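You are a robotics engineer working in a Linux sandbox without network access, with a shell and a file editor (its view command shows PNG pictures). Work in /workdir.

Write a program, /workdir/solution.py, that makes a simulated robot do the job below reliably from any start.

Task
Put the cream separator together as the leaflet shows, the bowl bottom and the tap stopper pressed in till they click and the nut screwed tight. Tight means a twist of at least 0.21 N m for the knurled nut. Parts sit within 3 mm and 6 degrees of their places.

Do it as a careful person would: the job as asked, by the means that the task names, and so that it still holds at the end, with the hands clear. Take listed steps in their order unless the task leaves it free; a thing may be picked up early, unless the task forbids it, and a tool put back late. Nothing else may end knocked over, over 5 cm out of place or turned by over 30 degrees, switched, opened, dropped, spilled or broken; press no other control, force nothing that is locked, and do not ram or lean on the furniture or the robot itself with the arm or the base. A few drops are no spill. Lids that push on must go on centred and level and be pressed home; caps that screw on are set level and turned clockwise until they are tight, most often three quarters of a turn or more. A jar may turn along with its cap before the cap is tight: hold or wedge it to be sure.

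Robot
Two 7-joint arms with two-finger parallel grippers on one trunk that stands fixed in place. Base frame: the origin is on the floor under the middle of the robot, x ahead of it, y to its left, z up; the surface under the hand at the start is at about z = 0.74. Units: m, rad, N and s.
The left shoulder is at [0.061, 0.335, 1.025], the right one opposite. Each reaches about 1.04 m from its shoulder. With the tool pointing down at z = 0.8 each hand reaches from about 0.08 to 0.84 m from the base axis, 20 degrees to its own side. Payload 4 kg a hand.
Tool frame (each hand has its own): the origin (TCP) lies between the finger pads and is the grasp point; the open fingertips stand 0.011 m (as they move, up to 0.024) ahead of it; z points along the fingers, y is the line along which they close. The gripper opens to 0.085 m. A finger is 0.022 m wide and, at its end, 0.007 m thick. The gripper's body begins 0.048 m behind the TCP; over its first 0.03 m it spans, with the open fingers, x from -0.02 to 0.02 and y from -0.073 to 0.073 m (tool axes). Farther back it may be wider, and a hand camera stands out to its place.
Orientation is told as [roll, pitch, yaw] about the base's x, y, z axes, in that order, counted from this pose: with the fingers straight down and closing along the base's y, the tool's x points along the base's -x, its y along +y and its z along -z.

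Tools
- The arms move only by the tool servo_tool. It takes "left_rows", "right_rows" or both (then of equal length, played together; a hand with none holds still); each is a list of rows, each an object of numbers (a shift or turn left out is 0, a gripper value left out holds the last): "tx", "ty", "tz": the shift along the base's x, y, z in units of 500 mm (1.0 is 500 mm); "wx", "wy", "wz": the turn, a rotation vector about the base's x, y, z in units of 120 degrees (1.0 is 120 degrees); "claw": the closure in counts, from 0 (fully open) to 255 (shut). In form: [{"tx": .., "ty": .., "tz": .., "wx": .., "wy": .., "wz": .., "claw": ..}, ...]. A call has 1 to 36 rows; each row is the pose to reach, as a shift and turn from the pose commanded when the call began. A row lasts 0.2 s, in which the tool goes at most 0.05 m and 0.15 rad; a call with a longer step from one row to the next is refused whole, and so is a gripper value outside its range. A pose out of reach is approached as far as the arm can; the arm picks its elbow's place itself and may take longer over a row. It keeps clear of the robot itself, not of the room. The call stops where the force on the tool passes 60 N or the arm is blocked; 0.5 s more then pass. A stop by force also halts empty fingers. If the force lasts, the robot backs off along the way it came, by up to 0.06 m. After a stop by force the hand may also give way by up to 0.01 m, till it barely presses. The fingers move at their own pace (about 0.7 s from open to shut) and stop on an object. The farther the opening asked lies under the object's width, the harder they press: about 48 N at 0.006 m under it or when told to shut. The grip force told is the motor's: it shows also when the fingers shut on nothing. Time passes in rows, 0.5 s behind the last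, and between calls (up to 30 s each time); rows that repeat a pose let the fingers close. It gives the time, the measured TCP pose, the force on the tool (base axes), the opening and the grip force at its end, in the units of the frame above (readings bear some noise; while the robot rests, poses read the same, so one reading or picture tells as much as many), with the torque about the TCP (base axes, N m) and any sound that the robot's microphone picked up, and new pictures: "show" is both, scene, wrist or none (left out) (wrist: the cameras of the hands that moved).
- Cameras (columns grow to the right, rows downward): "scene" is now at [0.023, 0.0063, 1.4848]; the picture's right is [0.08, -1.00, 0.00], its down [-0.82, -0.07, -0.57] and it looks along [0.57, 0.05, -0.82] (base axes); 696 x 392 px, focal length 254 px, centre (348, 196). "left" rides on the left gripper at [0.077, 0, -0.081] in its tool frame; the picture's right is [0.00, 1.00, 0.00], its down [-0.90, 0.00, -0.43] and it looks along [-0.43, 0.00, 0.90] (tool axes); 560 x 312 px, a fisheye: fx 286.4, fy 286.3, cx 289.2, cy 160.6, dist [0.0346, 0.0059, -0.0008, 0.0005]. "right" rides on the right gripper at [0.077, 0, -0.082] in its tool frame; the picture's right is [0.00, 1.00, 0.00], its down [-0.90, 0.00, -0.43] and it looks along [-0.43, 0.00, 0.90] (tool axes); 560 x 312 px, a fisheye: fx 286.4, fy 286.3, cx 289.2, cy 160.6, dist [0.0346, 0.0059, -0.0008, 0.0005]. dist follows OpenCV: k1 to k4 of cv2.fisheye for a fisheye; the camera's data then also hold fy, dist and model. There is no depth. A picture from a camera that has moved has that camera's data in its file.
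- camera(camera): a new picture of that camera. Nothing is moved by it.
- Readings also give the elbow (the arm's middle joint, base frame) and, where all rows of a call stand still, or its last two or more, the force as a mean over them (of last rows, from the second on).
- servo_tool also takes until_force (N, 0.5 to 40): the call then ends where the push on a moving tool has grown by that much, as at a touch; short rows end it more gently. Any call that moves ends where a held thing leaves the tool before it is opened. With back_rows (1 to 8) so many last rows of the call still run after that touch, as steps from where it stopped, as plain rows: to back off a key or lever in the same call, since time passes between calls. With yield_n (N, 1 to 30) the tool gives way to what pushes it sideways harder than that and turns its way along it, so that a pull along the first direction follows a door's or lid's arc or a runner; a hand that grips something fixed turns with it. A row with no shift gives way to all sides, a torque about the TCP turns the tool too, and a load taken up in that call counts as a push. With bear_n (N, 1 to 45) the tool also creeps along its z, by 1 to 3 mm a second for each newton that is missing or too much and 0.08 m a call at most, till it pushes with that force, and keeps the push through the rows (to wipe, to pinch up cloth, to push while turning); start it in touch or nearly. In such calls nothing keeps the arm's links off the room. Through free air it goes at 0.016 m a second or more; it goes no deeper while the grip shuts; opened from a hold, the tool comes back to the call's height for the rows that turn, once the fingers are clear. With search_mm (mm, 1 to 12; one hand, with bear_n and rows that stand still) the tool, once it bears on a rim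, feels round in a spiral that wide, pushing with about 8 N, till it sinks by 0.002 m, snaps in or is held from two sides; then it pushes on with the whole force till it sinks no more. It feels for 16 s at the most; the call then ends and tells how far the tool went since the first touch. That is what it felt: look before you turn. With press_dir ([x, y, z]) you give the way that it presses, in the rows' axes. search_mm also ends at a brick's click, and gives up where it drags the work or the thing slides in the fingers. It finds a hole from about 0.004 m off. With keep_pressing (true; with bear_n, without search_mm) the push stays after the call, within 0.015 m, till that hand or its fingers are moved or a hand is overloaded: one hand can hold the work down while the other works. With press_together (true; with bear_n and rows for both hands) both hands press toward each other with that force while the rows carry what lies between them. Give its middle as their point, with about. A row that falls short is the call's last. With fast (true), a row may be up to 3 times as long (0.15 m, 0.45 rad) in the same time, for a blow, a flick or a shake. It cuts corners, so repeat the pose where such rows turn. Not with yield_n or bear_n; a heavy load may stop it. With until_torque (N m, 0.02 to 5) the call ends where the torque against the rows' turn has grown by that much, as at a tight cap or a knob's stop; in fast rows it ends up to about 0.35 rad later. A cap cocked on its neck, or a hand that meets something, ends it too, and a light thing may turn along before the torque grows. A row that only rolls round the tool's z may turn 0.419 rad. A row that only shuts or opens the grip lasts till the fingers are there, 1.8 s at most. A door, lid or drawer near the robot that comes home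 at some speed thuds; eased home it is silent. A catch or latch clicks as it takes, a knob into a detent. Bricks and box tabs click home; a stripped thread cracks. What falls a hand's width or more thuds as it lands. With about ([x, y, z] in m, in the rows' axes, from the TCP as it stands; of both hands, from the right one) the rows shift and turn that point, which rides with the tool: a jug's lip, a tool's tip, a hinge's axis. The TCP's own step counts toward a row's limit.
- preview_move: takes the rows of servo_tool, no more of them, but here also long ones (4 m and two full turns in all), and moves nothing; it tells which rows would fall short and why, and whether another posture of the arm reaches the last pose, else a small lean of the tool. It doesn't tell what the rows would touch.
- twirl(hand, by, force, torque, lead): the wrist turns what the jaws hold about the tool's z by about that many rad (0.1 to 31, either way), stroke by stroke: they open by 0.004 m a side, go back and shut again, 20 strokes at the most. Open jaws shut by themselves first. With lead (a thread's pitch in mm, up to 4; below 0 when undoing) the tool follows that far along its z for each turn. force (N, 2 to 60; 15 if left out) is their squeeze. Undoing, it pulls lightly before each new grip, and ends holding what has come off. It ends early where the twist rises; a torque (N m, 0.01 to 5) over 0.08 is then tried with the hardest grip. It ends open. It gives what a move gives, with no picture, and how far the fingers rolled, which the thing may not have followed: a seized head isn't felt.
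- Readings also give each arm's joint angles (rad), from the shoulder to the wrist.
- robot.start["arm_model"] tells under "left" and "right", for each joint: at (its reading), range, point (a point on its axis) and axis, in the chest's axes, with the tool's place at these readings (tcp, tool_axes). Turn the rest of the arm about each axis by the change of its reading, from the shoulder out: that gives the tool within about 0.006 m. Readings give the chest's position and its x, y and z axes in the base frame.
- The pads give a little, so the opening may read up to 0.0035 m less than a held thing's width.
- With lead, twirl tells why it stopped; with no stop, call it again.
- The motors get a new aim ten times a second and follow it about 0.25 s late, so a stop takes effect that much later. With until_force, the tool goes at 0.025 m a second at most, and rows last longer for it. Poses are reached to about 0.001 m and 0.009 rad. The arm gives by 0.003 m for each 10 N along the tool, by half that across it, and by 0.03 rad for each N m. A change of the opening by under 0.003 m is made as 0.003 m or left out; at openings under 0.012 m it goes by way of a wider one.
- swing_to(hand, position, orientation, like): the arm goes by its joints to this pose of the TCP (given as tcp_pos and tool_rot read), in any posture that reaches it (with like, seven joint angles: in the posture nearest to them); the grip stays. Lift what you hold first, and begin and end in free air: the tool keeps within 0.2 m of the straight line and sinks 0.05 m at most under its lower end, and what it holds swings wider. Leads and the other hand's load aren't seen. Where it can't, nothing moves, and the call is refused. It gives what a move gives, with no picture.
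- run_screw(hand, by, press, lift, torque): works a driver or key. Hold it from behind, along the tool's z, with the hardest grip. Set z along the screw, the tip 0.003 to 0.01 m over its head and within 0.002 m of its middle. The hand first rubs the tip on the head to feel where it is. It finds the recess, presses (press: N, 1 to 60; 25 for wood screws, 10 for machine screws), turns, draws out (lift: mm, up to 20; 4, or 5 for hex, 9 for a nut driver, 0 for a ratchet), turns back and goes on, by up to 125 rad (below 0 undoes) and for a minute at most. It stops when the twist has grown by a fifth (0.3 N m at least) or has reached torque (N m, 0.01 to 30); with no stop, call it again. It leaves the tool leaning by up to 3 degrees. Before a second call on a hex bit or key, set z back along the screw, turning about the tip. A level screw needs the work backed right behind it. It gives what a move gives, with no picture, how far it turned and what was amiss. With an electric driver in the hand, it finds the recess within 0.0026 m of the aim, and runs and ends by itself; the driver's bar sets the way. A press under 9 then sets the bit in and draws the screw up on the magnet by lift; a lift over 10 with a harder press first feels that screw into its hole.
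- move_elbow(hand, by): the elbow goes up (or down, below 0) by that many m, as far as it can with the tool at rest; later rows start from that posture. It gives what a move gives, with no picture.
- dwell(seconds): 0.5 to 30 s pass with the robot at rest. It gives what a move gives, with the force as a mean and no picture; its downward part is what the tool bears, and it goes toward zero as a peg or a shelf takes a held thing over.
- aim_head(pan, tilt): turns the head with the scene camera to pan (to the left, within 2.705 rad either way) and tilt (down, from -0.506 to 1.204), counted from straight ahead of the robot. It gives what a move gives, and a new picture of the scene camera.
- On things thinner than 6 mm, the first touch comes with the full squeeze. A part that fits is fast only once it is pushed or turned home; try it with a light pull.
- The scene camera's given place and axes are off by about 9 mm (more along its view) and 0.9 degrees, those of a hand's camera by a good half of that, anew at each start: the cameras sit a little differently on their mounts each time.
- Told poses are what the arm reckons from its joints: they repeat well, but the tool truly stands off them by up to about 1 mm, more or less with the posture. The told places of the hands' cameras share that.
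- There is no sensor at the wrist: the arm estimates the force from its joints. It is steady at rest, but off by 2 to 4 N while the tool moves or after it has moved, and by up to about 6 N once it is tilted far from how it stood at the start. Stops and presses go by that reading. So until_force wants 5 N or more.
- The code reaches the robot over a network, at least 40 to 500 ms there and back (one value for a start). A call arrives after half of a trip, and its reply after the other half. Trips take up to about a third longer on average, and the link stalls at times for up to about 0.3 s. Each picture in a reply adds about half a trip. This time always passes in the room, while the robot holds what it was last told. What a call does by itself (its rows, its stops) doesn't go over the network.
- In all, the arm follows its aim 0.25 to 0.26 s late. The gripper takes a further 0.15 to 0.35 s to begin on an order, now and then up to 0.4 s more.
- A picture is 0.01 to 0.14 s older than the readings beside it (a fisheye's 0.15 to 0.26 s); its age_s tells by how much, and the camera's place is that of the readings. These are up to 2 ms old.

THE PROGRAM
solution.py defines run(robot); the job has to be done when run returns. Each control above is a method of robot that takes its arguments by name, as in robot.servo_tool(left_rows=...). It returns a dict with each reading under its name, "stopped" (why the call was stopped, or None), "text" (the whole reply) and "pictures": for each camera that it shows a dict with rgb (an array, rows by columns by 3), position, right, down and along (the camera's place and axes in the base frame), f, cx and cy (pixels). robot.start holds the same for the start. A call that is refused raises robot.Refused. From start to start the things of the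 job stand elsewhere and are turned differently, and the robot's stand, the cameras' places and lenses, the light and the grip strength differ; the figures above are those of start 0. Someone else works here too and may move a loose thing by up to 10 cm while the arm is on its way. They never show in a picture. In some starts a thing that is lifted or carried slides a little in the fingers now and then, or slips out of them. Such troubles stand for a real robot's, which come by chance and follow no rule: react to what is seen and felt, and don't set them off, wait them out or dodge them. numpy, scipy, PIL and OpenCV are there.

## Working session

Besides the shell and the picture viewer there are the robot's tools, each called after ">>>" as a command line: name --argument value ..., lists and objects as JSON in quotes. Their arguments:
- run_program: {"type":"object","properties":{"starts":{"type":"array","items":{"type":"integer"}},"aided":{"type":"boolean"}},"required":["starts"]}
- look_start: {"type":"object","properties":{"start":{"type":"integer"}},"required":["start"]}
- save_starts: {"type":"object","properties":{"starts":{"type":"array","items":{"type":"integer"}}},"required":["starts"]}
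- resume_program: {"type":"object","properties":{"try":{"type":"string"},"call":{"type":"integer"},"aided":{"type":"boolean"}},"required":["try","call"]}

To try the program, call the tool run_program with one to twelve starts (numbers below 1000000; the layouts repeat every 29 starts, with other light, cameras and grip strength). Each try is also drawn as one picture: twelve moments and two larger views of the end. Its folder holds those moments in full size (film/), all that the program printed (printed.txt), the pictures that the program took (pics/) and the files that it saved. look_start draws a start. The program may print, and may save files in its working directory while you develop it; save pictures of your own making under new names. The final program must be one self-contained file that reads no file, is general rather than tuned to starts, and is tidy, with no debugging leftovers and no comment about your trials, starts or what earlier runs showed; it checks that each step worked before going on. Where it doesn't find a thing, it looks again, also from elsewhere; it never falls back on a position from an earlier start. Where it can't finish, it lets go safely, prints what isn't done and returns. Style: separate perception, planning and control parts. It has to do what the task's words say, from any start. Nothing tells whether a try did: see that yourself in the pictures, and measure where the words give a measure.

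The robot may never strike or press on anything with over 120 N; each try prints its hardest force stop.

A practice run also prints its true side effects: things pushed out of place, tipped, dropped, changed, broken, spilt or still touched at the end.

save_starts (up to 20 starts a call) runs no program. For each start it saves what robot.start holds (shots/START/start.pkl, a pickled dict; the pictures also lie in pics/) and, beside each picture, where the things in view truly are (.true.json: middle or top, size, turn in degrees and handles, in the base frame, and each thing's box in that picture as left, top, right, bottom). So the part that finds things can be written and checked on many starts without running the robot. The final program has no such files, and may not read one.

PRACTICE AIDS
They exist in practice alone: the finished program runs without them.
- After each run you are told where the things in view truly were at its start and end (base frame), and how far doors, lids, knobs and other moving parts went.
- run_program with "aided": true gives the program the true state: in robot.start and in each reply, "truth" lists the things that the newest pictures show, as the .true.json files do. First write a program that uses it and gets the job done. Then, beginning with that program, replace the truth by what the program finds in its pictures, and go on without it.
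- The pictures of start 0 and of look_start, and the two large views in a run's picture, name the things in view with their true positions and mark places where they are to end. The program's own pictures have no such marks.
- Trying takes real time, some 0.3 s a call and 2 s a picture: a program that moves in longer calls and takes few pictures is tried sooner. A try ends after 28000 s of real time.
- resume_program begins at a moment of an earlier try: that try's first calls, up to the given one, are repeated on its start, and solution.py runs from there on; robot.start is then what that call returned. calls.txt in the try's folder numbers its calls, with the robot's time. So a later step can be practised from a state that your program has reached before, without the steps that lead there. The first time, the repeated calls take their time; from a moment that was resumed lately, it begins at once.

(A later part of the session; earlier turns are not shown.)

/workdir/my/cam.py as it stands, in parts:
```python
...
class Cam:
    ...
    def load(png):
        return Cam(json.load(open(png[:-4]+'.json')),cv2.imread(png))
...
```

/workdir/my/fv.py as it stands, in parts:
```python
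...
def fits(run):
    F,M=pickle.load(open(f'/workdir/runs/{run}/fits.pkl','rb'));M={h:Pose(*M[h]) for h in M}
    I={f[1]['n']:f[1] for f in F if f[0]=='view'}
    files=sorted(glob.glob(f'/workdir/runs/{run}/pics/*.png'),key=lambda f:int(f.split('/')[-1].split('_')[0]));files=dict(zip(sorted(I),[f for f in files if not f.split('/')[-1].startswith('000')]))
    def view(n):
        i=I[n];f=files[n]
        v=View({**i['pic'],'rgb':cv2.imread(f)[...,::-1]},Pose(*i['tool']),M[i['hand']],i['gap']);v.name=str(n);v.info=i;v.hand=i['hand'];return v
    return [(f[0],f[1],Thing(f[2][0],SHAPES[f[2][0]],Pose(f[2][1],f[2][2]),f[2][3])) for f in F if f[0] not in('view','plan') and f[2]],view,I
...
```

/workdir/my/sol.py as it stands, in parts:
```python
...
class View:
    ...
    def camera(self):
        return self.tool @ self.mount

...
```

```bash
cd /workdir; cat src/f_planning.py
```

```text
# ======================================================================================
# Planning: grips, free room and ways
# ======================================================================================

@dataclass(frozen=True)
class Grip:
    """A way to take a part, in millimetres and degrees.

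    The pads close across the part's axis (radius 0) or on its wall. The point at `height` lies
    `depth` behind the fingertips. With a `band` of heights, the fingertips stop short of its far end,
    and what they cover of it is centred. The fingers lean from the part's axis, about the line
    along which they close, by one of `leans`; that line is turned by `roll` toward the part's axis.
    """

    radius: float
    height: float
    depth: float
    width: float
    opening: float
    leans: tuple
    band: tuple = None
    squeeze: float = 7.0
    cost: float = 0.0
    roll: float = 0.0

    @property
    def closed(self):
        """The opening that is asked for to hold the part, in metres."""
        return max(self.width - self.squeeze, 0) * MM

    def holds(self, gap):
        """Whether an opening of the closed fingers shows that the part is between them."""
        return self.closed + 0.35 * (self.width * MM - self.closed) < gap < (self.width + 6) * MM

    def tool(self, lean):
        """The tool's pose in the part's frame."""
        R = turn([self.roll * DEG, 0, 0]) @ turn_y(lean * DEG) @ TOOL_DOWN
        tips = np.array([0, self.radius, self.height]) + self.depth * R[:, 2]
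        if self.band:
            pad = np.mgrid[-11:11.1:0.5, 0:1, -PAD_LENGTH / MM:0.1:0.5].reshape(3, -1).T @ R.T
            heights, (low, high) = tips[2] + pad[:, 2], self.band
            rise = max(low - heights.min(), 0) if abs(lean) <= 90 else min(high - heights.max(), 0)
            tips += (-tips[0] - pad[np.abs(heights + rise - (low + high) / 2) <= (high - low) / 2, 0].mean(), 0, rise)
        return Pose(tips * MM - fingertip(self.width * MM) * R[:, 2], R)


@dataclass(frozen=True)
class Part:
    """What the job needs to know about a kind of part, in millimetres and degrees.

    `seat` is its height over the table when in place, `proud` how much higher it rests before it is
    pressed or screwed home, `drop` how far it may slide down by itself, and `spout` its heading on
    the base. It is put there with a lean of at most `most_lean`; some leans have an extra cost.
    """

    seat: float
    grips: tuple
    most_lean: float = 50
    lean_costs: tuple = ()
    drop: float = 0.0
    spout: float = 0.0
    proud: float = 0.0


SIDEWAYS = (60, 75, 90, 105)
UPENDED = (120, 130, 140, 160, 180)


def wall_grips(radius, width, band, opening, leans=(0, 12, 24, 36, 48, 60), **options):
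    height = band[leans[0] > 90]
    return tuple(Grip(side * radius, height, 5, width, opening, leans, band, **options) for side in (-1, 1))


def skirt_grips(depth):
    return wall_grips(52.3, 3.5, (0, depth), 14, UPENDED, cost=1)


PARTS = {
    "bowl bottom": Part(92, (Grip(0, 42, 12, 14, 32, (50, 58, 66, 74, 82, 90, 100, 111, 125, 140)),
                             Grip(0, 58, 9, 14, 32, (40, 50, 58, 66, 74, 82, 90, 100, 111, 125), cost=0.3),
                             Grip(0, 72, 12, 14, 32, (0, 15, 30), cost=0.3),
                             Grip(0, 76, 8, 14, 28, (45, *SIDEWAYS, 120), cost=1.5),
                             Grip(0, 5, 6, 74, 85, (105, *UPENDED), cost=2),
                             *(Grip(-37 * side, 7, 20, 14, 28, (0,), cost=2, roll=90 * side) for side in (-1, 1))),
                        most_lean=91, proud=7),
    "rubber ring": Part(102, wall_grips(33.3, 5.4, (0.6, 5.6), 15, (0, 24, 36, 42, 48, 55, 62)), drop=5),
    "milk distributor": Part(106, (Grip(0, 38, 12, 21, 40, (0, 10, 20, 30, 40, 50, *SIDEWAYS)),
                                     Grip(0, 42, 6, 21, 36, (0, 20, 40, *SIDEWAYS, 120), cost=0.5),
                                     Grip(0, 1, 4.5, 54, 66, (105, *UPENDED), squeeze=5, cost=1))),
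    "cone disc": Part(111, (Grip(0, 1, 4.5, 56, 68, (0, 8, 16, 24, *SIDEWAYS, *UPENDED), squeeze=5),
                            Grip(0, 1, 4.5, 56, 64, (0, 15, 30, 45), (-0.3, 2), squeeze=5, cost=0.6)), drop=18),
    "necked disc": Part(135, (Grip(0, 22, 5, 28.7, 44, (0, 10, 20, 30, 45), (16.5, 28.4)),
                              Grip(0, 27, 5, 28.7, 44, SIDEWAYS, cost=1),
                              Grip(0, 1, 4.5, 56, 68, (*SIDEWAYS, *UPENDED), squeeze=5, cost=1))),
    "bowl hood": Part(107, (Grip(0, 55, 5, 39, 56, (0, 10, 20, 30, 40), (49, 61.5)),
                            Grip(0, 58, 6, 39, 56, SIDEWAYS, cost=1),
                            Grip(0, 14, 10, 72, 85, (0, 30, *SIDEWAYS, *UPENDED), cost=1.5))),
    "knurled nut": Part(168.5, (Grip(0, 6.5, 5, 32, 46, (0, 1.5, 3, 12, 24, 36, 48, 132, 140, 160, 180), (1.6, 11.4)),
                                Grip(0, 6.5, 6, 32, 46, (*SIDEWAYS, 120))),
                        most_lean=3, lean_costs=((1.5, 3), (3, 6)), proud=9),
    "skim milk spout": Part(90.5, (*wall_grips(56.9, 3.7, (55, 67.6), 14), *skirt_grips(5.5),
                                   *wall_grips(54.7, 7.8, (0, 24), 18, UPENDED)), spout=180),
    "cream spout": Part(152.3, (*wall_grips(56.8, 3.7, (19, 35.4), 15), *skirt_grips(5.5)), spout=235),
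    "float chamber": Part(181.5, (*wall_grips(57.3, 3, (29.5, 39.2), 15), *skirt_grips(5.5))),
    "milk float": Part(193, (Grip(0, 20, 4, 12.6, 30, (0, 10, 20, 30, 38, 46, 55), (16, 24.2)),
                             Grip(0, 7, 5, 50, 64, (0, 15, 30), (1.6, 12), cost=1),
                             Grip(0, 6, 5, 50, 64, (*SIDEWAYS, *UPENDED), cost=1)), drop=12),
    "milk tank": Part(214, (Grip(0, 17, 5, 25, 42, (0, 6, 12, 18, 24), (10.5, 26)),
                            *wall_grips(86, 3, (62, 92.5), 18, cost=5), *skirt_grips(3.4))),
    "tap stopper": Part(224, (Grip(0, 96, 8, 25.5, 40, (0, 15, 30, 40, 50, 58, 66, 76, 90, 105)),
                              Grip(0, 96, 3, 25.5, 40, (40, 50, 58, 66, 76, 90, 105, 120), cost=0.3),
                              *(Grip(0, height, 3, 12, 26, (70, 90, 110, 130, 160, 180), cost=2) for height in (25, 60))),
                        most_lean=67, lean_costs=((30, 2), (40, 2), (50, 2)), proud=7),
}

STEPS = ("bowl bottom", "rubber ring", "milk distributor", *["cone disc"] * 6, "necked disc", "bowl hood",
         "knurled nut", "skim milk spout", "cream spout", "float chamber", "milk float", "milk tank", "tap stopper")
DISC_PITCH = 4 * MM


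def seats_on(base):
    """Every part in its place, in the order of the leaflet."""
    return [Thing(name, SHAPES[name], Pose(base.p + (PARTS[name].seat * MM + DISC_PITCH * STEPS[:k].count(name)) * UP,
                                           turn_z(base.yaw + PARTS[name].spout * DEG))) for k, name in enumerate(STEPS)]


FINE_TURNS = [Pose(R=turn_z(angle)) for angle in np.arange(0, 360, 3) * DEG]
TURNS = FINE_TURNS[::5]
BODY_SHAPE = Shape(HAND_BODY)
FOREARM_SHAPE = Shape([rod(WHITE, 48, (0, 0, z), (0, 0, z + 30)) for z in range(-30, 300, 30)])
AMPLE = 8 * MM
STANDOFF = 45 * MM
MOST_DROP = 40 * MM
DETOUR_COST = 4.0


@lru_cache(maxsize=None)
def finger_shapes(gap_mm):
    return Shape(finger_pads(gap_mm * MM)), Shape(finger_links(gap_mm * MM))


class Obstacles:
    """The table and some things on it, made ready for many checks of distance."""

    def __init__(self, things):
        self.things = list(things)
        self.hulls = [thing.pose.place(thing.shape.hull) for thing in self.things]
        self.low = np.reshape([hull.min(0) for hull in self.hulls], (-1, 3))
        self.high = np.reshape([hull.max(0) for hull in self.hulls], (-1, 3))

    def room(self, shape, pose, limit=AMPLE):
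        """The distance of a shape at a pose from the nearest obstacle (below 0 in overlap), up to a limit."""
        points = pose.place(shape.hull)
        low, high = points.min(0), points.max(0)
        room, reach = min(limit, low[2] - TABLE), max(limit, 0)
        for k in np.nonzero(((self.low < high + reach) & (self.high > low - reach)).all(1))[0]:
            thing = self.things[k]
            for solid, local in ((thing.shape, thing.pose.local(points)), (shape, pose.local(self.hulls[k]))):
                near = ((local > solid.low - reach) & (local < solid.high + reach)).all(1)
                if near.any():
                    room = min(room, solid.distance(local[near]).min())
        return room

    def hand_room(self, kinematics, pose, gap, limit=AMPLE):
        """How much room the hand and forearm have beyond the least that each piece of them needs."""
        pads, links = finger_shapes(round(gap / MM))
        room = limit
        for shape, need in ((BODY_SHAPE, 6 * MM), (pads, 0.5 * MM), (links, 2 * MM), (FOREARM_SHAPE, 25 * MM)):
            if room > -3 * MM:
                at = kinematics.forearm(pose) if shape is FOREARM_SHAPE else pose
                room = self.room(shape, at, room + need) - need
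        return room


def upright_frame(thing):
    """The thing's pose, turned about its own axis so that its y is level, if its shape allows that."""
    pose = thing.pose
    return Pose(pose.p, turn_z(heading(pose.axis)) @ turn_y(pose.tilt)) if thing.shape.symmetric else pose


def change(shape, before, after):
    """The least motion that takes a shape from one pose to another."""
    R = turn(swing(before.axis, after.axis)) @ before.R if shape.symmetric else after.R
    return Pose(after.p, R) @ before.inverse()


def resting_pose(shape, R):
    """The pose of a turned shape that rests on the table, with its centre over the base frame's origin."""
    return Pose([*-(R @ shape.centre)[:2], TABLE - (shape.hull @ R[2]).min()], R)


@dataclass
class Stop:
    """Where the tool takes or leaves a part (with the part's pose), and the way back from there."""

    tool: Pose
    part: Pose
    way: np.ndarray
    cost: float
    drop: float = 0.0


@dataclass
class Transfer:
    hand: str
    grip: Grip
    pick: Stop
    place: Stop
    cost: float
    final: bool = True


class Planner:
    """Chooses hands, grips and ways among the things that are known."""

    def __init__(self, kinematics, things, shunned):
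        self.kinematics, self.things, self.shunned = kinematics, things, shunned

    def obstacles(self, *left_out):
        return Obstacles(thing for thing in self.things if thing not in left_out)

    def ease(self, hand, tools):
        """The cost of tool poses: the arm's strain, the tool's tilt, reaching across, and past trouble."""
        kinematics = self.kinematics[hand]
        p, R = np.array([tool.p for tool in tools]), np.array([tool.R for tool in tools])
        tilt = np.arccos(np.clip(-R[:, 2, 2], -1, 1))
        across = np.maximum(-np.sign(kinematics.shoulder[1]) * p[:, 1], 0)
        spin = kinematics.upright_posture(p, R)[0][:, 6]
        trouble = sum(2 * np.exp(-((p - pose.p) ** 2).sum(1) / 0.1 ** 2 - ((R - pose.R) ** 2).sum((1, 2)) / 0.3)
                      for side, pose in self.shunned if side == hand)
        return (kinematics.strain(p, R) + 0.8 * tilt ** 2 + 3 * R[:, 2, 1] ** 2 + (across / 0.15) ** 2 + trouble
                + 0.08 * spin ** 2 + np.where((across > 0.25) | (tilt > 92 * DEG), np.inf, 0))

    def stop(self, hand, thing, grip, part, tool, obstacles, most_drop=0.0, straight_up=False):
        """Checks the room for taking or leaving the thing at a pose. Returns None if there is too little."""
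        kinematics, opening = self.kinematics[hand], grip.opening * MM
        drop = 0.0
        while (room := min(obstacles.hand_room(kinematics, tool.raised(drop), gap)
                           for gap in (grip.width * MM, opening))) <= 0:
            drop += max(1.5 * MM, 0.1 * MM - room)
            if drop > most_drop:
                return None
        itself = Obstacles([thing.at(part.raised(drop))])
        snug = min(obstacles.room(thing.shape, part), 0) - MM
        up = unit(UP - tool.R[:, 1] * tool.R[2, 1])
        stops = []
        for extra, way in ((0, up), (0.3, -tool.axis))[:1 if straight_up else 2]:
            least = room
            for back in (0.0, 0.012, 0.026, STANDOFF):
                away = tool.raised(drop).shifted(back * way)
                last = min(near.hand_room(kinematics, away, opening) for near in (itself, obstacles))
                least = min(least, last + 2 * MM)
                if least <= 2 * MM * (room > 2 * MM) or obstacles.room(thing.shape, part.shifted(back * way)) < snug:
                    break
            else:
                if np.isfinite(kinematics.strain(away.p, away.R)):
                    crowding = 1.0 * (1 - min(least / (4 * MM), 1)) ** 2 + 0.3 * (1 - least / AMPLE)
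                    narrow = 2.0 * max(1 - last / (5 * MM), 0)
                    stops.append(Stop(tool, part, way, extra + narrow + crowding * (drop == 0) + drop / 0.02, drop))
                    if not narrow:
                        break
        return min(stops, key=lambda stop: stop.cost, default=None)

    def best_stop(self, hand, thing, grip, parts, tools, ease, obstacles, bound, **options):
        best = None
        for k in np.argsort(ease):
            if ease[k] >= (min(best.cost - 0.15 - best.drop / 0.02, bound) if best else bound):
                break
            stop = self.stop(hand, thing, grip, parts[k], tools[k], obstacles, **options)
            if stop:
                stop.cost += ease[k]
                best = stop if best is None or stop.cost < best.cost else best
        return best

    def grasps(self, part):
        """Every hand, grip and lean for a part, with the tool's pose in the part's frame."""
        for grip in part.grips:
            for lean in sorted({sign * lean for lean in grip.leans for sign in (-1, 1)} - {-180}):
                yield from ((hand, grip, lean, grip.tool(lean)) for hand in HANDS)

    def can_take(self, thing, *left_out, bound=7.0):
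        """Whether some grip on the thing has room and is not too awkward, if some other things were gone."""
        start, obstacles = upright_frame(thing), self.obstacles(thing, *left_out)
        for hand, grip, _, held in self.grasps(PARTS[thing.name]):
            tools = [start @ spin @ held for spin in TURNS]
            if self.best_stop(hand, thing, grip, [start] * len(tools), tools, self.ease(hand, tools), obstacles, bound):
                return True
        return False

    def to_seat(self, thing, seat, bound=14.0, moved=None):
        """The best hand and grip for bringing the thing to its seat, or None if none costs under the bound."""
        part, start = PARTS[thing.name], upright_frame(thing)
        obstacles = self.obstacles(thing, moved)
        spins, azimuths = (TURNS, TURNS[:1]) if thing.shape.symmetric else (TURNS[:1], TURNS)
        picks, places = [start @ spin for spin in spins], [seat @ spin for spin in spins]
        options = []
        for (hand, grip, lean, held), azimuth in itertools.product(self.grasps(part), azimuths):
            if abs(lean) <= part.most_lean:
                tools = [[pose @ azimuth @ held for pose in poses] for poses in (picks, places)]
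                ease = [self.ease(hand, poses) for poses in tools]
                ease[1] += dict(part.lean_costs).get(abs(lean), 0)
                options.append((grip.cost + ease[0].min() + ease[1].min(), hand, grip, tools, ease))
        best = None
        for least, hand, grip, tools, ease in sorted(options, key=lambda option: option[0]):
            if least >= bound:
                break
            place = self.best_stop(hand, thing, grip, places, tools[1], ease[1], obstacles,
                                   bound - grip.cost - ease[0].min(), most_drop=part.drop * MM, straight_up=True)
            pick = place and self.best_stop(hand, thing, grip, picks, tools[0], ease[0], obstacles,
                                            bound - grip.cost - place.cost)
            if pick and grip.cost + pick.cost + place.cost < bound:
                best = Transfer(hand, grip, pick, place, grip.cost + pick.cost + place.cost)
                bound = best.cost - 0.2
        return best

    def free_places(self, thing, region, count=4):
        """Clear spots on the table, well apart, the handiest first."""
        taken, places = (~region).astype(np.uint8), []
        for other in self.things:
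            if other is not thing:
                cells = np.array(cell_of(other.pose.place(other.shape.hull))[::-1], np.int32).T
                cv2.fillConvexPoly(taken, cv2.convexHull(np.ascontiguousarray(cells)), 1)
        room = cv2.distanceTransform(1 - taken, cv2.DIST_L2, 3) * CELL - thing.shape.radius
        reach = np.min([np.linalg.norm(GRID - k.shoulder[:2], axis=2) for k in self.kinematics.values()], axis=0)
        worth = (np.minimum(room, 0.08) - 0.6 * np.maximum(np.abs(reach - 0.5) - 0.08, 0)
                 - 0.1 * np.linalg.norm(GRID - thing.centre[:2], axis=2))
        worth[room < 0.012] = -np.inf
        while len(places) < count and np.isfinite(worth.max()):
            places.append(GRID.reshape(-1, 2)[worth.argmax()])
            worth[near_cells(places[-1], 0.12)] = -np.inf
        return places

    def settings(self, hand, thing, grip, held, places):
        """Poses of a part and of the tool that holds it, with costs, for leaving the part at some places.

        It is left as it usually rests, or so tilted that it falls into that attitude, or else as it lies now.
        One that is left lying is best taken again if its top points toward the nearer shoulder.
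        """
        rest = RESTING_TILTS[thing.name][0] if thing.name == "tap stopper" else 0
        now = round(thing.pose.tilt / DEG)
        tilts = {now: 6 if now < 125 else 12, **{rest + tilt: 2 * (tilt / 45) ** 2 for tilt in (0, 15, 30, 45, 55)}}
        fingers_down = turn_z(-heading(held.axis - 0.1 * held.R[:, 0]))
        hand_points = np.vstack([BODY_SHAPE.hull, finger_shapes(grip.opening)[1].hull])
        parts, tools, costs = [], [], []
        for tilt, cost in tilts.items():
            part = resting_pose(thing.shape, turn_y(tilt * DEG) @ fingers_down)
            tool = part @ held
            drop = max(0, TABLE + 6 * MM - tool.place(hand_points)[:, 2].min())
            if drop < MOST_DROP and tool.axis[2] < 0.05:
                for (k, place), spin in itertools.product(enumerate(places), TURNS[::2]):
                    move = Pose([*place, 0], spin.R)
                    home = self.kinematics["left" if place[1] > 0 else "right"].shoulder[:2] - place
                    askew = 1 - np.cos(heading(spin.R @ part.axis) - heading(home))
                    parts.append(move @ part)
                    tools.append(move @ tool)
                    costs.append(cost + drop / 0.03 + 0.3 * k + 2 * askew * (60 < tilt < 150))
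        return parts, tools, self.ease(hand, tools) + costs if tools else np.array([np.inf])

    def set_down(self, hand, thing, grip, held, places, bound=20.0):
        """The best stop for leaving a thing, which is held in a given way, at one of some free places."""
        return self.best_stop(hand, thing, grip, *self.settings(hand, thing, grip, held, places),
                              self.obstacles(thing), bound, most_drop=MOST_DROP, straight_up=True)

    def put_aside(self, thing, region):
        """The best hand and grip for moving the thing to a free place and righting it, or None."""
        return self.to_table(thing, region) or self.to_table(thing, region, spins=FINE_TURNS)

    def to_table(self, thing, region, bound=20.0, spins=TURNS):
        start, obstacles, places = upright_frame(thing), self.obstacles(thing), self.free_places(thing, region)
        options, best = [], None
        for hand, grip, _, held in self.grasps(PARTS[thing.name]):
            tools = [start @ spin @ held for spin in spins]
            ease = self.ease(hand, tools)
            if ease.min() < bound:
                rest = grip.cost + self.settings(hand, thing, grip, held, places)[2].min()
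                options.append((ease.min() + rest, rest, hand, grip, tools, ease))
        for least, rest, hand, grip, tools, ease in sorted(options, key=lambda option: option[0]):
            if least >= bound:
                break
            pick = self.best_stop(hand, thing, grip, [start] * len(tools), tools, ease, obstacles, bound - rest)
            place = pick and self.set_down(hand, thing, grip, start.inverse() @ pick.tool, places,
                                           bound - grip.cost - pick.cost)
            if place and grip.cost + pick.cost + place.cost < bound:
                best = Transfer(hand, grip, pick, place, grip.cost + pick.cost + place.cost, final=False)
                bound = best.cost - 0.2
        return best

    def next_transfer(self, thing, seat, region):
        """Brings the thing to its seat or, if that is too awkward, to where it can be taken better."""
        direct = self.to_seat(thing, seat)
        if not direct:
            return self.put_aside(thing, region)
        spare = direct.cost - DETOUR_COST
        first = spare > 0 and self.to_table(thing, region, spare)
        worthwhile = first and self.to_seat(thing.at(first.place.part), seat, spare - first.cost, moved=thing)
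        return first if worthwhile else direct

    def press(self, point):
        """A hand, and a pose in which its shut fingertips rest on a point, as upright as the arm allows."""
        obstacles, choices = self.obstacles(), []
        for hand, side, lean in itertools.product(HANDS, range(0, 360, 30), range(-30, 31, 5)):
            R = tool_axes(side * DEG, lean * DEG)
            tool = Pose(point - R @ (-np.clip(lean / 20, -1, 1) * 9 * MM, 0, fingertip(0)), R)
            cost = self.ease(hand, [tool, tool.raised(STANDOFF)]).mean() + 0.15 * abs(lean)
            choices.append((cost, hand, tool))
        for cost, hand, tool in sorted(choices, key=lambda choice: choice[0]):
            if np.isfinite(cost) and obstacles.hand_room(self.kinematics[hand], tool.raised(0.012), 0.0) > 0:
                return hand, tool
        return None, None

    def hover(self, shape, target):
        """How far over its target a part is well clear of all that it has to go onto or into."""
        obstacles = self.obstacles()
        for height in np.arange(0.12, 0.014, -0.004):
            if obstacles.room(shape, target.raised(height), 0.011) < 0.01:
                break
        return height + 0.004

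    def viewpoints(self, hand, mount, thing, distance, earlier):
        """Tool poses that have the thing in view at about a distance, each with a cost."""
        obstacles, centre = self.obstacles(), thing.centre
        points = thing.pose.place(thing.shape.skin[::len(thing.shape.skin) // 30 + 1])
        poses = [Pose(centre - R @ (0.015, 0, ahead + 0.4 * thing.shape.radius), R)
                 for side, lean in itertools.product(range(0, 360, 30), (-10, 10, 30))
                 for R in [tool_axes(side * DEG, lean * DEG)] for ahead in (distance, distance + 0.08)]
        sights = unit([(pose @ mount).p - centre for pose in poses])
        costs = self.ease(hand, poses) + np.tile((0, 1.5), len(poses) // 2)
        for view in earlier:
            costs += 3 * np.exp(-((sights - unit(view.camera.p - centre)) ** 2).sum(1) / 0.4 ** 2)
        choices = []
        for k in np.argsort(costs):
            if np.isfinite(costs[k]) and len(choices) < 8 and obstacles.hand_room(
                    self.kinematics[hand], poses[k], MAX_GAP, 0.021) > 0.02:
                eye = (poses[k] @ mount).p
                hidden = hidden_by([other for other in self.things if other is not thing], points, eye)
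                choices.append((costs[k] + 4 * hidden.mean(), poses[k]))
        return choices

    def ways(self, hand, start, goal):
        """Ways from one tool pose to another, the lowest first: up, across and down."""
        kinematics, low, high = self.kinematics[hand], *sorted((start.p[2], goal.p[2]))
        for height in sorted({*(low + np.arange(0, 0.5, 0.03)), high}):
            a, b = (kinematics.eased(pose, height) if height > pose.p[2] else pose for pose in (start, goal))
            up = [*glide(start, a, 0.025), a] if a is not start else []
            down = [b, *glide(b, goal, 0.02)] if b is not goal else []
            yield [*up, *glide(a, b), *down]
            yield [*up, *kinematics.sweep(a, b), *down]
            for share in (0.5, 0.1, 0.9) if height >= high else ():
                middle = a.p + share * (b.p - a.p)
                easy = kinematics.within_reach(Pose(middle, tool_axes(heading(middle - kinematics.shoulder), 20 * DEG)),
                                               0.66)
                yield [*up, *kinematics.sweep(a, easy), *kinematics.sweep(easy, b), *down]

    def route(self, hand, start, goal, gap, held=None):
        """The lowest way with room from one tool pose to another, or None.

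        The pose of a held thing is given in the tool's frame. Near the two ends, as little room will
        do as there is at the end itself.
        """
        kinematics, obstacles, limit = self.kinematics[hand], self.obstacles(), 0.03

        def rooms(pose):
            return np.array([obstacles.hand_room(kinematics, pose, gap, limit),
                             obstacles.room(held.shape, pose @ held.pose, limit) if held else limit])

        def need(pose):
            return np.minimum(margin, np.min([room - 2 * MM + widening * max(np.hypot(*(pose.p - end.p)[:2]) - 0.01, 0)
                                              for end, room in ends], axis=0))

        def is_clear(path):
            found = np.zeros((len(path), 2))
            for k in np.argsort(np.abs(np.arange(len(path)) - len(path) // 2) % 4, kind="stable"):
                found[k] = rooms(path[k])
                if (found[k] < need(path[k])).any():
                    return False
            between = (pose for k, (a, b) in enumerate(zip(path, path[1:])) if found[k:k + 2].min() < limit - MM
                       for pose in glide(a, b, 8 * MM, 0.05)[:-1])
            return all((rooms(pose) >= 0.7 * need(pose) - MM).all() for pose in between)

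        def way_out(end):
            """The poses that lead sideways from an end to where the way up is free."""
            for distance, angle in [(0, 0), *itertools.product((0.025, 0.05, 0.08, 0.12), range(0, 360, 30))]:
                aside = [end, *glide(end, end.shifted(distance * level(angle * DEG)), 0.015)]
                path = aside + glide(aside[-1], kinematics.eased(aside[-1], end.p[2] + 0.12), 0.025)
                if kinematics.can_follow(path) and is_clear(path):
                    return aside
            return [end]

        ends = [(end, rooms(end)) for end in (start, goal)]
        for margin, widening, dodge in ((0.02, 0.15, False), (0.008, 0.04, False), (0.005, 0.03, True), (0, 0, True)):
            first, last = (way_out(end) if dodge else [end] for end in (start, goal))
            for middle in self.ways(hand, first[-1], last[-1]):
                path = [*first, *middle, *last[-2::-1]]
                if kinematics.can_follow(path) and is_clear(path):
                    return path[1:]
        return None
```

```bash
cd /workdir; ls; ls runs 2>/dev/null | tail -30; cat my/devrun.py; cat my/lg.py my/sm.py my/tt.py my/fv.py
```

```text
build.sh
my
pics
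runs
shots
solution.py
src
start0
013_start0
014_start0
015_start0
016_start0
017_start1
017_start2
017_start4
017_start5
017_start7
017_start8
018_start1
018_start12
018_start14
018_start2
019_start13
019_start15
019_start16
019_start17
019_start18
019_start19
019_start20
019_start21
020_start15
020_start16
020_start20
020_start21
020_start22
020_start23
020_start24
020_start3
import sys,pickle,time,glob,os,traceback,re;sys.path.insert(0,'/workdir/my')
import sol;from sol import *
if __name__!="devrun" or "dv" not in sys.modules: np.set_printoptions(precision=1,suppress=True,linewidth=170)
class Tap:
    def __init__(s,robot,start,n0=0):
        s.robot=robot;s.start=start;s.Refused=robot.Refused;s.n=n0;s.log=open('log.txt','w',buffering=1);s.t0=time.time();s.last=start
    def __getattr__(s,tool):
        def f(**k):
            s.n+=1
            try: r=getattr(s.robot,tool)(**k)
            except s.robot.Refused as e:
                s.log.write(f'{s.n} {tool} REFUSED {e}\n');raise
            s.last={**s.last,**r}
            h=k.get('hand') or k.get('camera') or ('left' if 'left_rows' in k else 'right')
            o={a:(len(b) if a.endswith('rows') else b) for a,b in k.items() if a not in('hand','camera','position','orientation','like')}
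            extra=[l for l in r["text"].split("\n") if l and not re.match(r"(time|left_|right_|chest|head pan|\w+ joints allow|stopped in)",l)]
            if h in HANDS and tool!='camera': s.log.write(f"{s.n} t{r['time']:.0f} w{time.time()-s.t0:.0f} {tool} {h} {o} p{np.array(r[h+'_tcp_pos'])*1000} F{np.array(r[h+'_force'])} g{r[h+'_finger_gap']*1000:.1f} {'STOP '+str(r["stopped"])[:90] if r['stopped'] else ''} {' '.join(extra)[:500] if tool!='camera' else ''}\n")
            return r
        return f
FITS=[]
def pk(t): return (t.name,t.pose.p,t.pose.R,t.score)
def unpk(d): return Thing(d[0],SHAPES[d[0]],Pose(d[1],d[2]),d[3])
def install(tap):
    look=Arm.look
    def look2(a):
        v=look(a);p=tap.last['pictures'][a.hand]
        v.info=dict(n=tap.n,hand=a.hand,pic={k:p[k] for k in p if k!='rgb'},tool=(v.tool.p,v.tool.R),gap=v.gap,truth=tap.last.get('truth'),q=a.read('joint angles'))
        FITS.append(('view',v.info));return v
    Arm.look=look2
    fh=sol.fit_held
    def fh2(held,view,*a,**k):
        r,sl=fh(held,view,*a,**k);FITS.append(('held',[view.info['n']],pk(Thing(r.name,r.shape,view.tool@r.pose,r.score)),pk(held),[pk(t) for t in a[0]]))
        d=offset_of(r.pose,held.pose,held.pose.local(np.zeros(3)));tap.log.write(f'   held {r.name} s{r.score:.2f} d{d[:3]*1000} r{d[3:]/DEG} {"SLID" if sl else ""}\n');return r,sl
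    fs=sol.fit_seated
    def fs2(thing,views,*a):
        r=fs(thing,views,*a);FITS.append(('seat',[v.info['n'] for v in views],pk(r),pk(thing),[pk(t) for t in a[0]]));return r
    sol.fit_seated=fs2
    sol.fit_held=fh2
    cf=Scene.confirm
    def cf2(s,thing,views,latest):
        b=thing.pose;cf(s,thing,views,latest);FITS.append(('rest',[v.info['n'] for v in views],pk(thing)))
        tap.log.write(f'   rest {thing.name} {thing in s.loose} s{thing.score:.2f} p{thing.pose.p*1000} d{(thing.pose.p-b.p)*1000} t{thing.pose.tilt/DEG:.1f}\n')
    Scene.confirm=cf2
    se=Scene.search
    def se2(s,name,views,ground,region,tilts):
        t0=time.process_time();r=se(s,name,views,ground,region,tilts)
        FITS.append(('search',[v.info['n'] for v in views],pk(r) if r else None,[pk(t) for t in s.things],name,ground.__name__,np.packbits(region)))
        tap.log.write(f'   search {name} {ground.__name__} {time.process_time()-t0:.0f}s '+(f's{r.score:.2f} c{r.centre*1000} t{r.pose.tilt/DEG:.0f}' if r else 'None')+'\n');return r
    Scene.search=se2
    bo=Scene.bears_out
    def bo2(s,thing,views):
        r=bo(s,thing,views);FITS.append(('found',[v.info['n'] for v in views],pk(thing),[pk(t) for t in s.things]))
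        tap.log.write(f'   found {thing.name} {r} s{thing.score:.2f} c{thing.centre*1000} t{thing.pose.tilt/DEG:.0f}\n');return r
    Scene.bears_out=bo2
    def nt2(s,thing,*a,nt=None,**k):
        t0=time.process_time();t=nt(s,thing,*a,**k);FITS.append(('plan',[tap.n],pk(thing),[pk(t) for t in s.things]))
        if not t: tap.log.write(f'   noplan {thing.name} {time.process_time()-t0:.0f}s\n')
        if t:
            l=(t.pick.part.inverse()@t.pick.tool);tap.log.write(f"   plan {thing.name} {t.hand} final{t.final} c{t.cost:.1f} lean{np.sign(l.R[2,0])*angle_between(-l.axis,UP)/DEG:.0f} tilt{angle_between(-t.pick.tool.axis,UP)/DEG:.0f}/{angle_between(-t.place.tool.axis,UP)/DEG:.0f} drop{t.place.drop*1000:.0f} h{t.grip.height} {time.process_time()-t0:.0f}s\n")
        return t
    for nm in ('next_transfer','put_aside'): setattr(Planner,nm,(lambda f:lambda s,*a:nt2(s,*a,nt=f))(getattr(Planner,nm)))
    iw=Job.in_the_way
    def iw2(s,thing):
        t0=time.process_time();r=iw(s,thing)
        if r or time.process_time()-t0>5: tap.log.write(f'## ASIDE {r and r.name} {time.process_time()-t0:.0f}s\n')
        return r
    Job.in_the_way=iw2
    def pr(*a,**k):
        if not any(w in str(a[0]) for w in('rests','seen at','pressed','started','twirled','base s')): print(*a,**k)
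        tap.log.write('## '+' '.join(map(str,a))+'\n')
    sol.print=pr
def save(job,tap,step):
    sc=job.scene
    st=dict(step=step,n=tap.n,time=tap.last['time'],readings={k:v for k,v in job.rig.readings.items()},mounts={h:(a.mount.p,a.mount.R) for h,a in job.arms.items()},aims={h:(a.aim.p,a.aim.R) for h,a in job.arms.items()},
      offsets={h:a.offset for h,a in job.arms.items()},table=sc.table,fix=[pk(t) for t in(sc.base,sc.board,sc.leaflet)],loose=[pk(t) for t in sc.loose],mounted=[pk(t) for t in sc.mounted],active=job.active and job.active.hand,surveys=job.surveys,shunned=[(h,p.p,p.R) for h,p in job.shunned],missing=[pk(t) for t in sc.missing])
    st['readings']['pictures']={h:{k:v for k,v in p.items() if k!='rgb'} for h,p in tap.start['pictures'].items()}
    pickle.dump(st,open(f'state{step:02d}.pkl','wb'));tap.log.write(f'== step {step} after call {tap.n}\n')
    pickle.dump((FITS,st['mounts']),open('fits.pkl','wb'))
def load_scene(st):
    sc=Scene.__new__(Scene);sc.table=st['table'];sc.base,sc.board,sc.leaflet=map(unpk,st['fix']);sc.loose=list(map(unpk,st['loose']));sc.mounted=list(map(unpk,st['mounted']));sc.missing=list(map(unpk,st.get('missing',[])));sc.misses=[];return sc
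def begin(robot):
    st=None
    if robot.start['time']>0:
        src=open('/workdir/my/resume.txt').read().split()[0]
        S=[pickle.load(open(f,'rb')) for f in sorted(glob.glob(f'/workdir/runs/{src}/state*.pkl'))]
        st=min(S,key=lambda s:np.abs(np.r_[s['readings']['left_tcp_pos'],s['readings']['right_tcp_pos']]-np.r_[robot.start['left_tcp_pos'],robot.start['right_tcp_pos']]).sum()+1e-5*abs(s['time']-robot.start['time']))
    tap=Tap(robot,st['readings'] if st else robot.start,st['n'] if st else 0);install(tap);job=Job(tap)
    if st:
        for h,a in job.arms.items(): a.mount=Pose(*st['mounts'][h]);a.aim=Pose(*st['aims'][h])
        job.scene=load_scene(st);job.seats=seats_on(job.scene.base.pose)
        for h,a in job.arms.items():
            if 'offsets' in st: a.offset=st['offsets'][h]
            else: a.offset=np.r_[job.scene.base.pose.p[:2]-st['spindle'][h],0];a.aim=a.aim.shifted(a.offset)
        job.active=job.arms.get(st['active']);job.surveys=st['surveys'];job.shunned=[(h,Pose(p,R)) for h,p,R in st['shunned']]
    else: job.take_stock()
    return job,tap,st['step'] if st else 0
def run(robot,last=99):
    job,tap,k=begin(robot)
    try:
        while (k:=len(job.scene.mounted))<min(last,len(STEPS)):
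            save(job,tap,k)
            if not job.step(): print('FAILED',STEPS[k]);break
        save(job,tap,k if k==min(last,len(STEPS)) else 99);job.finish();save(job,tap,k if k==min(last,len(STEPS)) else 99)
    except Exception: traceback.print_exc(file=sys.stdout,limit=-4);save(job,tap,99)
import sys,re
def short(l):
    l=re.sub(r"servo_tool (l|r)\w+ \{'\w+_rows': (\d+),? ?",r"\1\2 {",re.sub(r"stops so far: \d+, the hardest at \d+ N|, .press_dir.: \[.*?\]","",l)).replace('{}','').replace("'",'').replace('the force on the tool changed by as much as was asked; the','force').replace('  ',' ').replace('[ ','[')
    l=re.sub(r' w\d+','',l);l=re.sub(r'stopped in row (\d+) \(\w+ hand\):',r'r\1',l).replace('press_dir: [0, 0, -1]','')
    return l.rstrip()[:230]
if __name__=='__main__':
    L=open(f'/workdir/runs/{sys.argv[1]}/log.txt').read().split('\n');n=0
    if len(sys.argv)>2:
        for l in L:
            m=re.match(r'(\d+) ',l)
            if m:n=int(m[1])
            if int(sys.argv[2])<=n<=int(sys.argv[3]) and not re.search(r"_rows': 2\} .*g[\d.]+\s*$",l): print(short(l))
    else:
        out=''
        for l in L:
            m=re.match(r'(\d+) ',l)
            if m:n=int(m[1])
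            if l.startswith('=='): print(out);out=f'{l.split()[2]}@{l.split()[-1]}'
            elif l.startswith('   plan'): out+=' '+re.sub(r'.* (l|r)\w+ final(.)\w+ (c\S+) lean(\S+) tilt(\S+) drop(\S+) .*',r'P\1\2 \3 l\4',l)
            elif l.startswith('##'): out+=' |'+re.sub(r'^##\s+([a-z ]+: )?','',l).replace(' mm over its place','').replace('seen at ','').replace('score ','s').replace('tilt ','t').replace('  ',' ')[:60]+(f'@{n}' if not re.search(r'rests|seen at|^##\s+(pressed|started|twirled)',l) else '')
            elif l.startswith('   held'): out+=' h'+re.search(r's(-?[\d.]+) d',l)[1]+('SLID' if 'SLID' in l else '')
            elif 'left the tool' in l or 'out of reach' in l or 'REFUSED' in l or 'thud' in l: out+=f" <{n} {'left' if 'left the tool' in l else 'reach' if 'reach' in l else l[-30:]}>"
        print(out)
# only the unusual steps
import subprocess,sys,re
for run in sys.argv[1:]:
    print('---',run)
    for l in subprocess.run(['python','/workdir/my/lg.py',run],capture_output=True,text=True).stdout.split('\n'):
        l=l.replace(' yaw -0.0','').replace(' yaw 0.0','')
        s=[float(x) for x in re.findall(r'[ ][sh](\d\.\d\d)',l)]
        off=[max(abs(float(x)) for x in m.split()) for m in re.findall(r'\|\[([^\]]+)\]',l)]
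        if re.search(r'Step|SLID|P.F|<|False.*False|caught',l) or min(s or [1])<0.45 or max(off or [0])>1.8 or l.startswith('99'): print(l)
# truth of things over time: tt.py RUN regex from to
import sys,pickle,re,numpy as np
F,M=pickle.load(open(f'/workdir/runs/{sys.argv[1]}/fits.pkl','rb'));last={}
a,b=(int(x) for x in sys.argv[3:5]) if len(sys.argv)>3 else (0,1e9)
for f in F:
    if f[0]=='view' and a<=f[1]['n']<=b:
        o=''
        for x in f[1]['truth'] or []:
            if re.search(sys.argv[2],x['name']):
                v=np.r_[np.array(x['centre'])*1000,x.get('yaw') or 0,x.get('tilt') or 0];L=last.setdefault(x['name'],[])
                if not any(np.abs(v-w).max()<1.01 for w in L[-(6 if 'cone' in x['name'] else 1):]): L.append(v);o+=f" | {x['name'].split()[0]} {x['name'].split()[-1][:3]} {v[0]:.1f} {v[1]:.1f} {v[2]:.1f} y{v[3]:.0f} t{v[4]:.0f}"
        if o: print(f[1]['n'],o)
from dv import *
import json
def fits(run):
    F,M=pickle.load(open(f'/workdir/runs/{run}/fits.pkl','rb'));M={h:Pose(*M[h]) for h in M}
    I={f[1]['n']:f[1] for f in F if f[0]=='view'}
    files=sorted(glob.glob(f'/workdir/runs/{run}/pics/*.png'),key=lambda f:int(f.split('/')[-1].split('_')[0]));files=dict(zip(sorted(I),[f for f in files if not f.split('/')[-1].startswith('000')]))
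    def view(n):
        i=I[n];f=files[n]
        v=View({**i['pic'],'rgb':cv2.imread(f)[...,::-1]},Pose(*i['tool']),M[i['hand']],i['gap']);v.name=str(n);v.info=i;v.hand=i['hand'];return v
    return [(f[0],f[1],Thing(f[2][0],SHAPES[f[2][0]],Pose(f[2][1],f[2][2]),f[2][3])) for f in F if f[0] not in('view','plan') and f[2]],view,I
if __name__=='__main__':
    run=sys.argv[1];F,view,I=fits(run);ims=[]
    for a in sys.argv[3:]:
        n=int(a.rstrip('rf'));n=min(I,key=lambda k:abs(k-n-0.6));v=view(n);T=[t for k,ns,t in F if n==ns[-1]]
        if a[-1]=='f' or not T: ims.append(draw(v,T,1));continue
        t=min(T,key=lambda t:np.linalg.norm(t.centre-v.tool.p))
        ims.append(draw(v,[] if a[-1]=='r' else [t],crop=(t.centre,t.shape.radius*1.15),text=f'{n} {t.name} {t.score:.2f}',size=420))
    mont(ims,'/workdir/my/a.png',int(sys.argv[2]))
```

```bash
cd /workdir/my; export OMP_NUM_THREADS=1 OPENBLAS_NUM_THREADS=1; python lg.py 020_start3 405 470; python tt.py 020_start3 'spout' 380 600; for r in ../runs/019_start1[3-9] ../runs/019_start2* ../runs/018* ../runs/020_start2* ../runs/020_start1*; do echo $r; python tt.py $(basename $r) 'skim' | tail -8 | awk '$5>800||$6>800' | tr '\n' ' '; echo; done
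```

```text
  held skim milk spout s0.78 d[0.2 -0.3 0.1] r[0.8 0.3 -1. ]
407 t865 l1 p[622.8 22.6 935.7] F[0.2 0.4 0.7] g4.3
408 t866 l5 {until_force: 8.0} p[623.  22.7 912.6] F[-0.5 -0.3 7.2] g4.3
##  skim milk spout: rests 0.6 mm over its place
409 t868 l1 p[622.9 22.8 912.5] F[0.6 -1.3 2.1] g13.9
410 t869 l3 p[622.9 22.7 953.2] F[0.9 -0.8 0.3] g13.9
413 t874 l13 p[641.4 54.2 999.5] F[1.1 -0.5 0.5] g85.3
##  skim milk spout: seen at [0.1 0.9 0.2] tilt 0.1 yaw 0.2 score 0.76
== step 13 after call 415
416 t877 l4 p[573.3 145.3 934. ] F[0.1 0.4 0.4] g85.3
  rest cream spout True s0.82 p[536.2 172.6 740. ] d[-0.2 1.2 0. ] t0.0
  plan cream spout left finalTrue c0.6 lean-0 tilt0/0 drop0 h19 1s
419 t882 l14 p[590.2 161.3 867.6] F[0.2 -0.1 0.4] g14.3
420 t885 l5 {until_force: 16.0} p[592.5 163.9 828.2] F[0.3 -0.9 1.5] g14.3
  rest cream spout True s0.82 p[536.3 172.5 740.1] d[0. -0.1 0.1] t0.0
423 t888 l4 {until_force: 10.0} p[592.9 164.4 783.3] F[-0.2 -0.4 2. ] g14.3
424 t890 l1 p[592.7 164.4 782.9] F[-0.1 -0.3 2.1] g4.3
425 t892 l3 {until_force: 18.0} p[592.8 163.7 829.4] F[-0.1 0.4 -1.6] g4.3
  held cream spout s0.69 d[0. 0.2 0. ] r[-0.3 -0.1 0.5]
428 t900 l26 p[620.1 44.8 979.4] F[0.2 0.9 1. ] g4.3
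429 t902 l9 p[618.8  4.5 955.6] F[0.1 0.3 0.9] g4.3
  held cream spout s0.61 d[0. 0.2 0. ] r[-0.4 -0.2 0.5]
432 t904 l1 p[618.7  4.6 955.6] F[0. 0.5 0.2] g4.3
433 t906 l4 {until_force: 8.0} p[618.7  4.2 934.8] F[-1.  1.3 6.4] g4.3
##  cream spout: rests -0.3 mm over its place
434 t908 l1 p[618.5  4.4 934.8] F[-0.4 0.9 1.9] g14.9
435 t909 l3 p[618.6  4.3 976.1] F[0.3 -1.2 2.3] g14.9
438 t913 l13 p[612.4  17.2 1042.1] F[-1.4 -1.1 2.2] g85.3
##  cream spout: seen at [-0.6 -0.5 0.2] tilt 0.5 yaw -0.3 score 0.79
== step 14 after call 440
441 t918 l12 p[533.2 434.2 924.3] F[-0.9 -0.1 0.5] g85.3
  rest float chamber True s0.81 p[519.1 434.2 740. ] d[-0.5 -0.  0.2] t0.0
  plan float chamber left finalTrue c0.3 lean12 tilt12/12 drop0 h29.5 0s
445 t923 l2 {until_force: 16.0} p[529.4 490.6 841.1] F[0.2 -1.2 0.6] g14.3
  rest float chamber True s0.79 p[518.9 434. 740. ] d[-0.2 -0.2 0. ] t0.0
448 t927 l4 {until_force: 10.0} p[529.4 490.1 795.7] F[-1.9 1.2 2.2] g14.3
449 t928 l1 p[529.4 490.2 795.6] F[-1.6 1.1 2. ] g4.3
450 t930 l3 {until_force: 18.0} p[529.2 490.3 841.2] F[-1. -1.7 -1.6] g4.3
  held float chamber s0.62 d[0. -0.2 0. ] r[0.9 -0.2 -0.2]
453 t937 l24 p[686.4 56.6 996.9] F[0.6 -0.8 1.3] g4.3
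  held float chamber s0.61 d[0. -0.2 0. ] r[1.2 -0.2 -0.2]
456 t940 l1 p[686.6 56.7 997.4] F[1.4 -0.9 -0.5] g4.3
457 t941 l4 {until_force: 8.0} p[686.5 56.5 976.5] F[3.2 -0.1 3.5] g4.7
##  float chamber: rests -0.6 mm over its place
458 t943 l1 p[686.3 56.6 976.5] F[2.6 -0.4 0. ] g14.9
459 t944 l3 p[686.1  55.6 1017. ] F[1.9 1.3 1.4] g14.9
462 t947 l4 p[599.9  0.1 1042.6] F[0. -0.7 0.6] g85.3
##  float chamber: seen at [1.2 1.3 0.2] tilt 0.4 yaw 0.0 score 0.70
== step 15 after call 464
465 t952 l9 p[458.6 -70.7 897.5] F[0.7 -1.  1. ] g85.3
  rest milk float True s0.73 p[479.6 -105.9 740. ] d[0.9 0.2 0. ] t0.0
  plan milk float right finalTrue c0.5 lean10 tilt10/10 drop0 h20 0s
468 t957 l16 p[470.4 500.5 1139.9] F[0.3 -1.5 0.4] g85.3
469 t958 swing_to left p[470.7 499.2 1139.9] F[0.4 -1.8 1.4] g85.3
470 t961 r11 p[475.6 -166.8 875.5] F[-0.6 1.2 0.2] g30.4
387  | skim spo 878.0 105.0 774.0 y-160 t0 | cream spo 557.0 163.0 758.0 y87 t0
403  | skim spo 879.0 107.0 819.0 y-158 t0
406  | skim spo 675.0 35.0 888.0 y-90 t0
412  | skim spo 675.0 35.0 865.0 y-90 t0
427  | cream spo 558.0 163.0 804.0 y86 t0
431  | cream spo 654.0 7.0 931.0 y-90 t0
437  | skim spo 681.0 34.0 865.0 y-101 t0 | cream spo 654.0 7.0 910.0 y-90 t0
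../runs/019_start13

../runs/019_start15

../runs/019_start16

../runs/019_start17

../runs/019_start18

../runs/019_start19

../runs/019_start20

../runs/019_start21

../runs/018_start1

../runs/018_start12
7  | skim spo 887.0 105.0 774.0 y-139 t0 
../runs/018_start14
7  | skim spo 850.0 184.0 774.0 y103 t0 454  | skim spo 853.0 185.0 819.0 y105 t0 
../runs/018_start2

../runs/020_start20

../runs/020_start21

../runs/020_start22

../runs/020_start23
7  | skim spo 815.0 198.0 774.0 y-172 t0 402  | skim spo 815.0 195.0 818.0 y-173 t0 
../runs/020_start24
7  | skim spo 858.0 97.0 774.0 y99 t0 433  | skim spo 861.0 97.0 820.0 y101 t0 
../runs/020_start15

../runs/020_start16
```

```bash
cd /workdir; sed -n '428,440p' runs/020_start3/calls.txt | cut -c1-400; cd my; python - <<'E'
import pickle
F,M=pickle.load(open('/workdir/runs/020_start3/fits.pkl','rb'))
for f in F:
    if f[0]=='view' and 410<f[1]['n']<445:
        print(f[1]['n'],[(x['name'],x['centre'],x.get('yaw'),x.get('tilt')) for x in f[1]['truth'] if 'spout' in x['name']])
E
```

```text
428 899.6 s servo_tool
429 902.0 s servo_tool
430 902.9 s servo_tool
431 903.0 s camera
432 904.4 s servo_tool
433 905.9 s servo_tool
434 907.5 s servo_tool
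435 908.7 s servo_tool
436 909.6 s servo_tool
437 909.7 s camera
438 913.0 s servo_tool
439 914.0 s servo_tool
440 914.0 s camera
412 [('skim milk spout', [0.675, 0.035, 0.865], -90.0, 0), ('cream spout', [0.557, 0.163, 0.758], 87.0, 0)]
415 [('skim milk spout', [0.675, 0.035, 0.865], -90.0, 0), ('cream spout', [0.557, 0.163, 0.758], 87.0, 0)]
418 [('skim milk spout', [0.675, 0.035, 0.865], -90.0, 0), ('cream spout', [0.557, 0.163, 0.758], 87.0, 0)]
422 [('skim milk spout', [0.675, 0.035, 0.865], -90.0, 0), ('cream spout', [0.557, 0.163, 0.758], 87.0, 0)]
427 [('skim milk spout', [0.675, 0.035, 0.865], -90.0, 0), ('cream spout', [0.558, 0.163, 0.804], 86.0, 0)]
431 [('skim milk spout', [0.675, 0.035, 0.865], -90.0, 0), ('cream spout', [0.654, 0.007, 0.931], -90.0, 0)]
437 [('skim milk spout', [0.681, 0.034, 0.865], -101.0, 0), ('cream spout', [0.654, 0.007, 0.91], -90.0, 0)]
440 [('skim milk spout', [0.681, 0.034, 0.865], -101.0, 0), ('cream spout', [0.654, 0.007, 0.91], -90.0, 0)]
443 [('skim milk spout', [0.681, 0.034, 0.865], -101.0, 0), ('cream spout', [0.654, 0.007, 0.91], -90.0, 0)]
```

```bash
cd /workdir; cp solution.py my/wrapper.py; cat my/wrapper.py; cat > solution.py <<'E'
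import numpy as np
def run(robot):
    def show(tag,r):
        p=robot.camera(camera='left')
        print(tag,np.round(np.array(r['left_tcp_pos'])*1000,1),r['left_force'],r['left_finger_gap'],[(x['name'][:5],x['centre'],x.get('yaw'),x.get('tilt')) for x in p['truth'] if 'spout' in x['name']])
    for k in range(8):
        r=robot.servo_tool(left_rows=[{'tz':-0.003/0.5}],until_force=8)
        show(k,r)
        if r['stopped']: break
    r=robot.servo_tool(left_rows=[{'claw':210}]);show('open',r)
    for k in range(4):
        r=robot.servo_tool(left_rows=[{'tz':0.01/0.5}]);show('up',r)
E
```

```text
import sys;sys.path.insert(0,'/workdir/my')
import devrun
def run(robot): devrun.run(robot)
```

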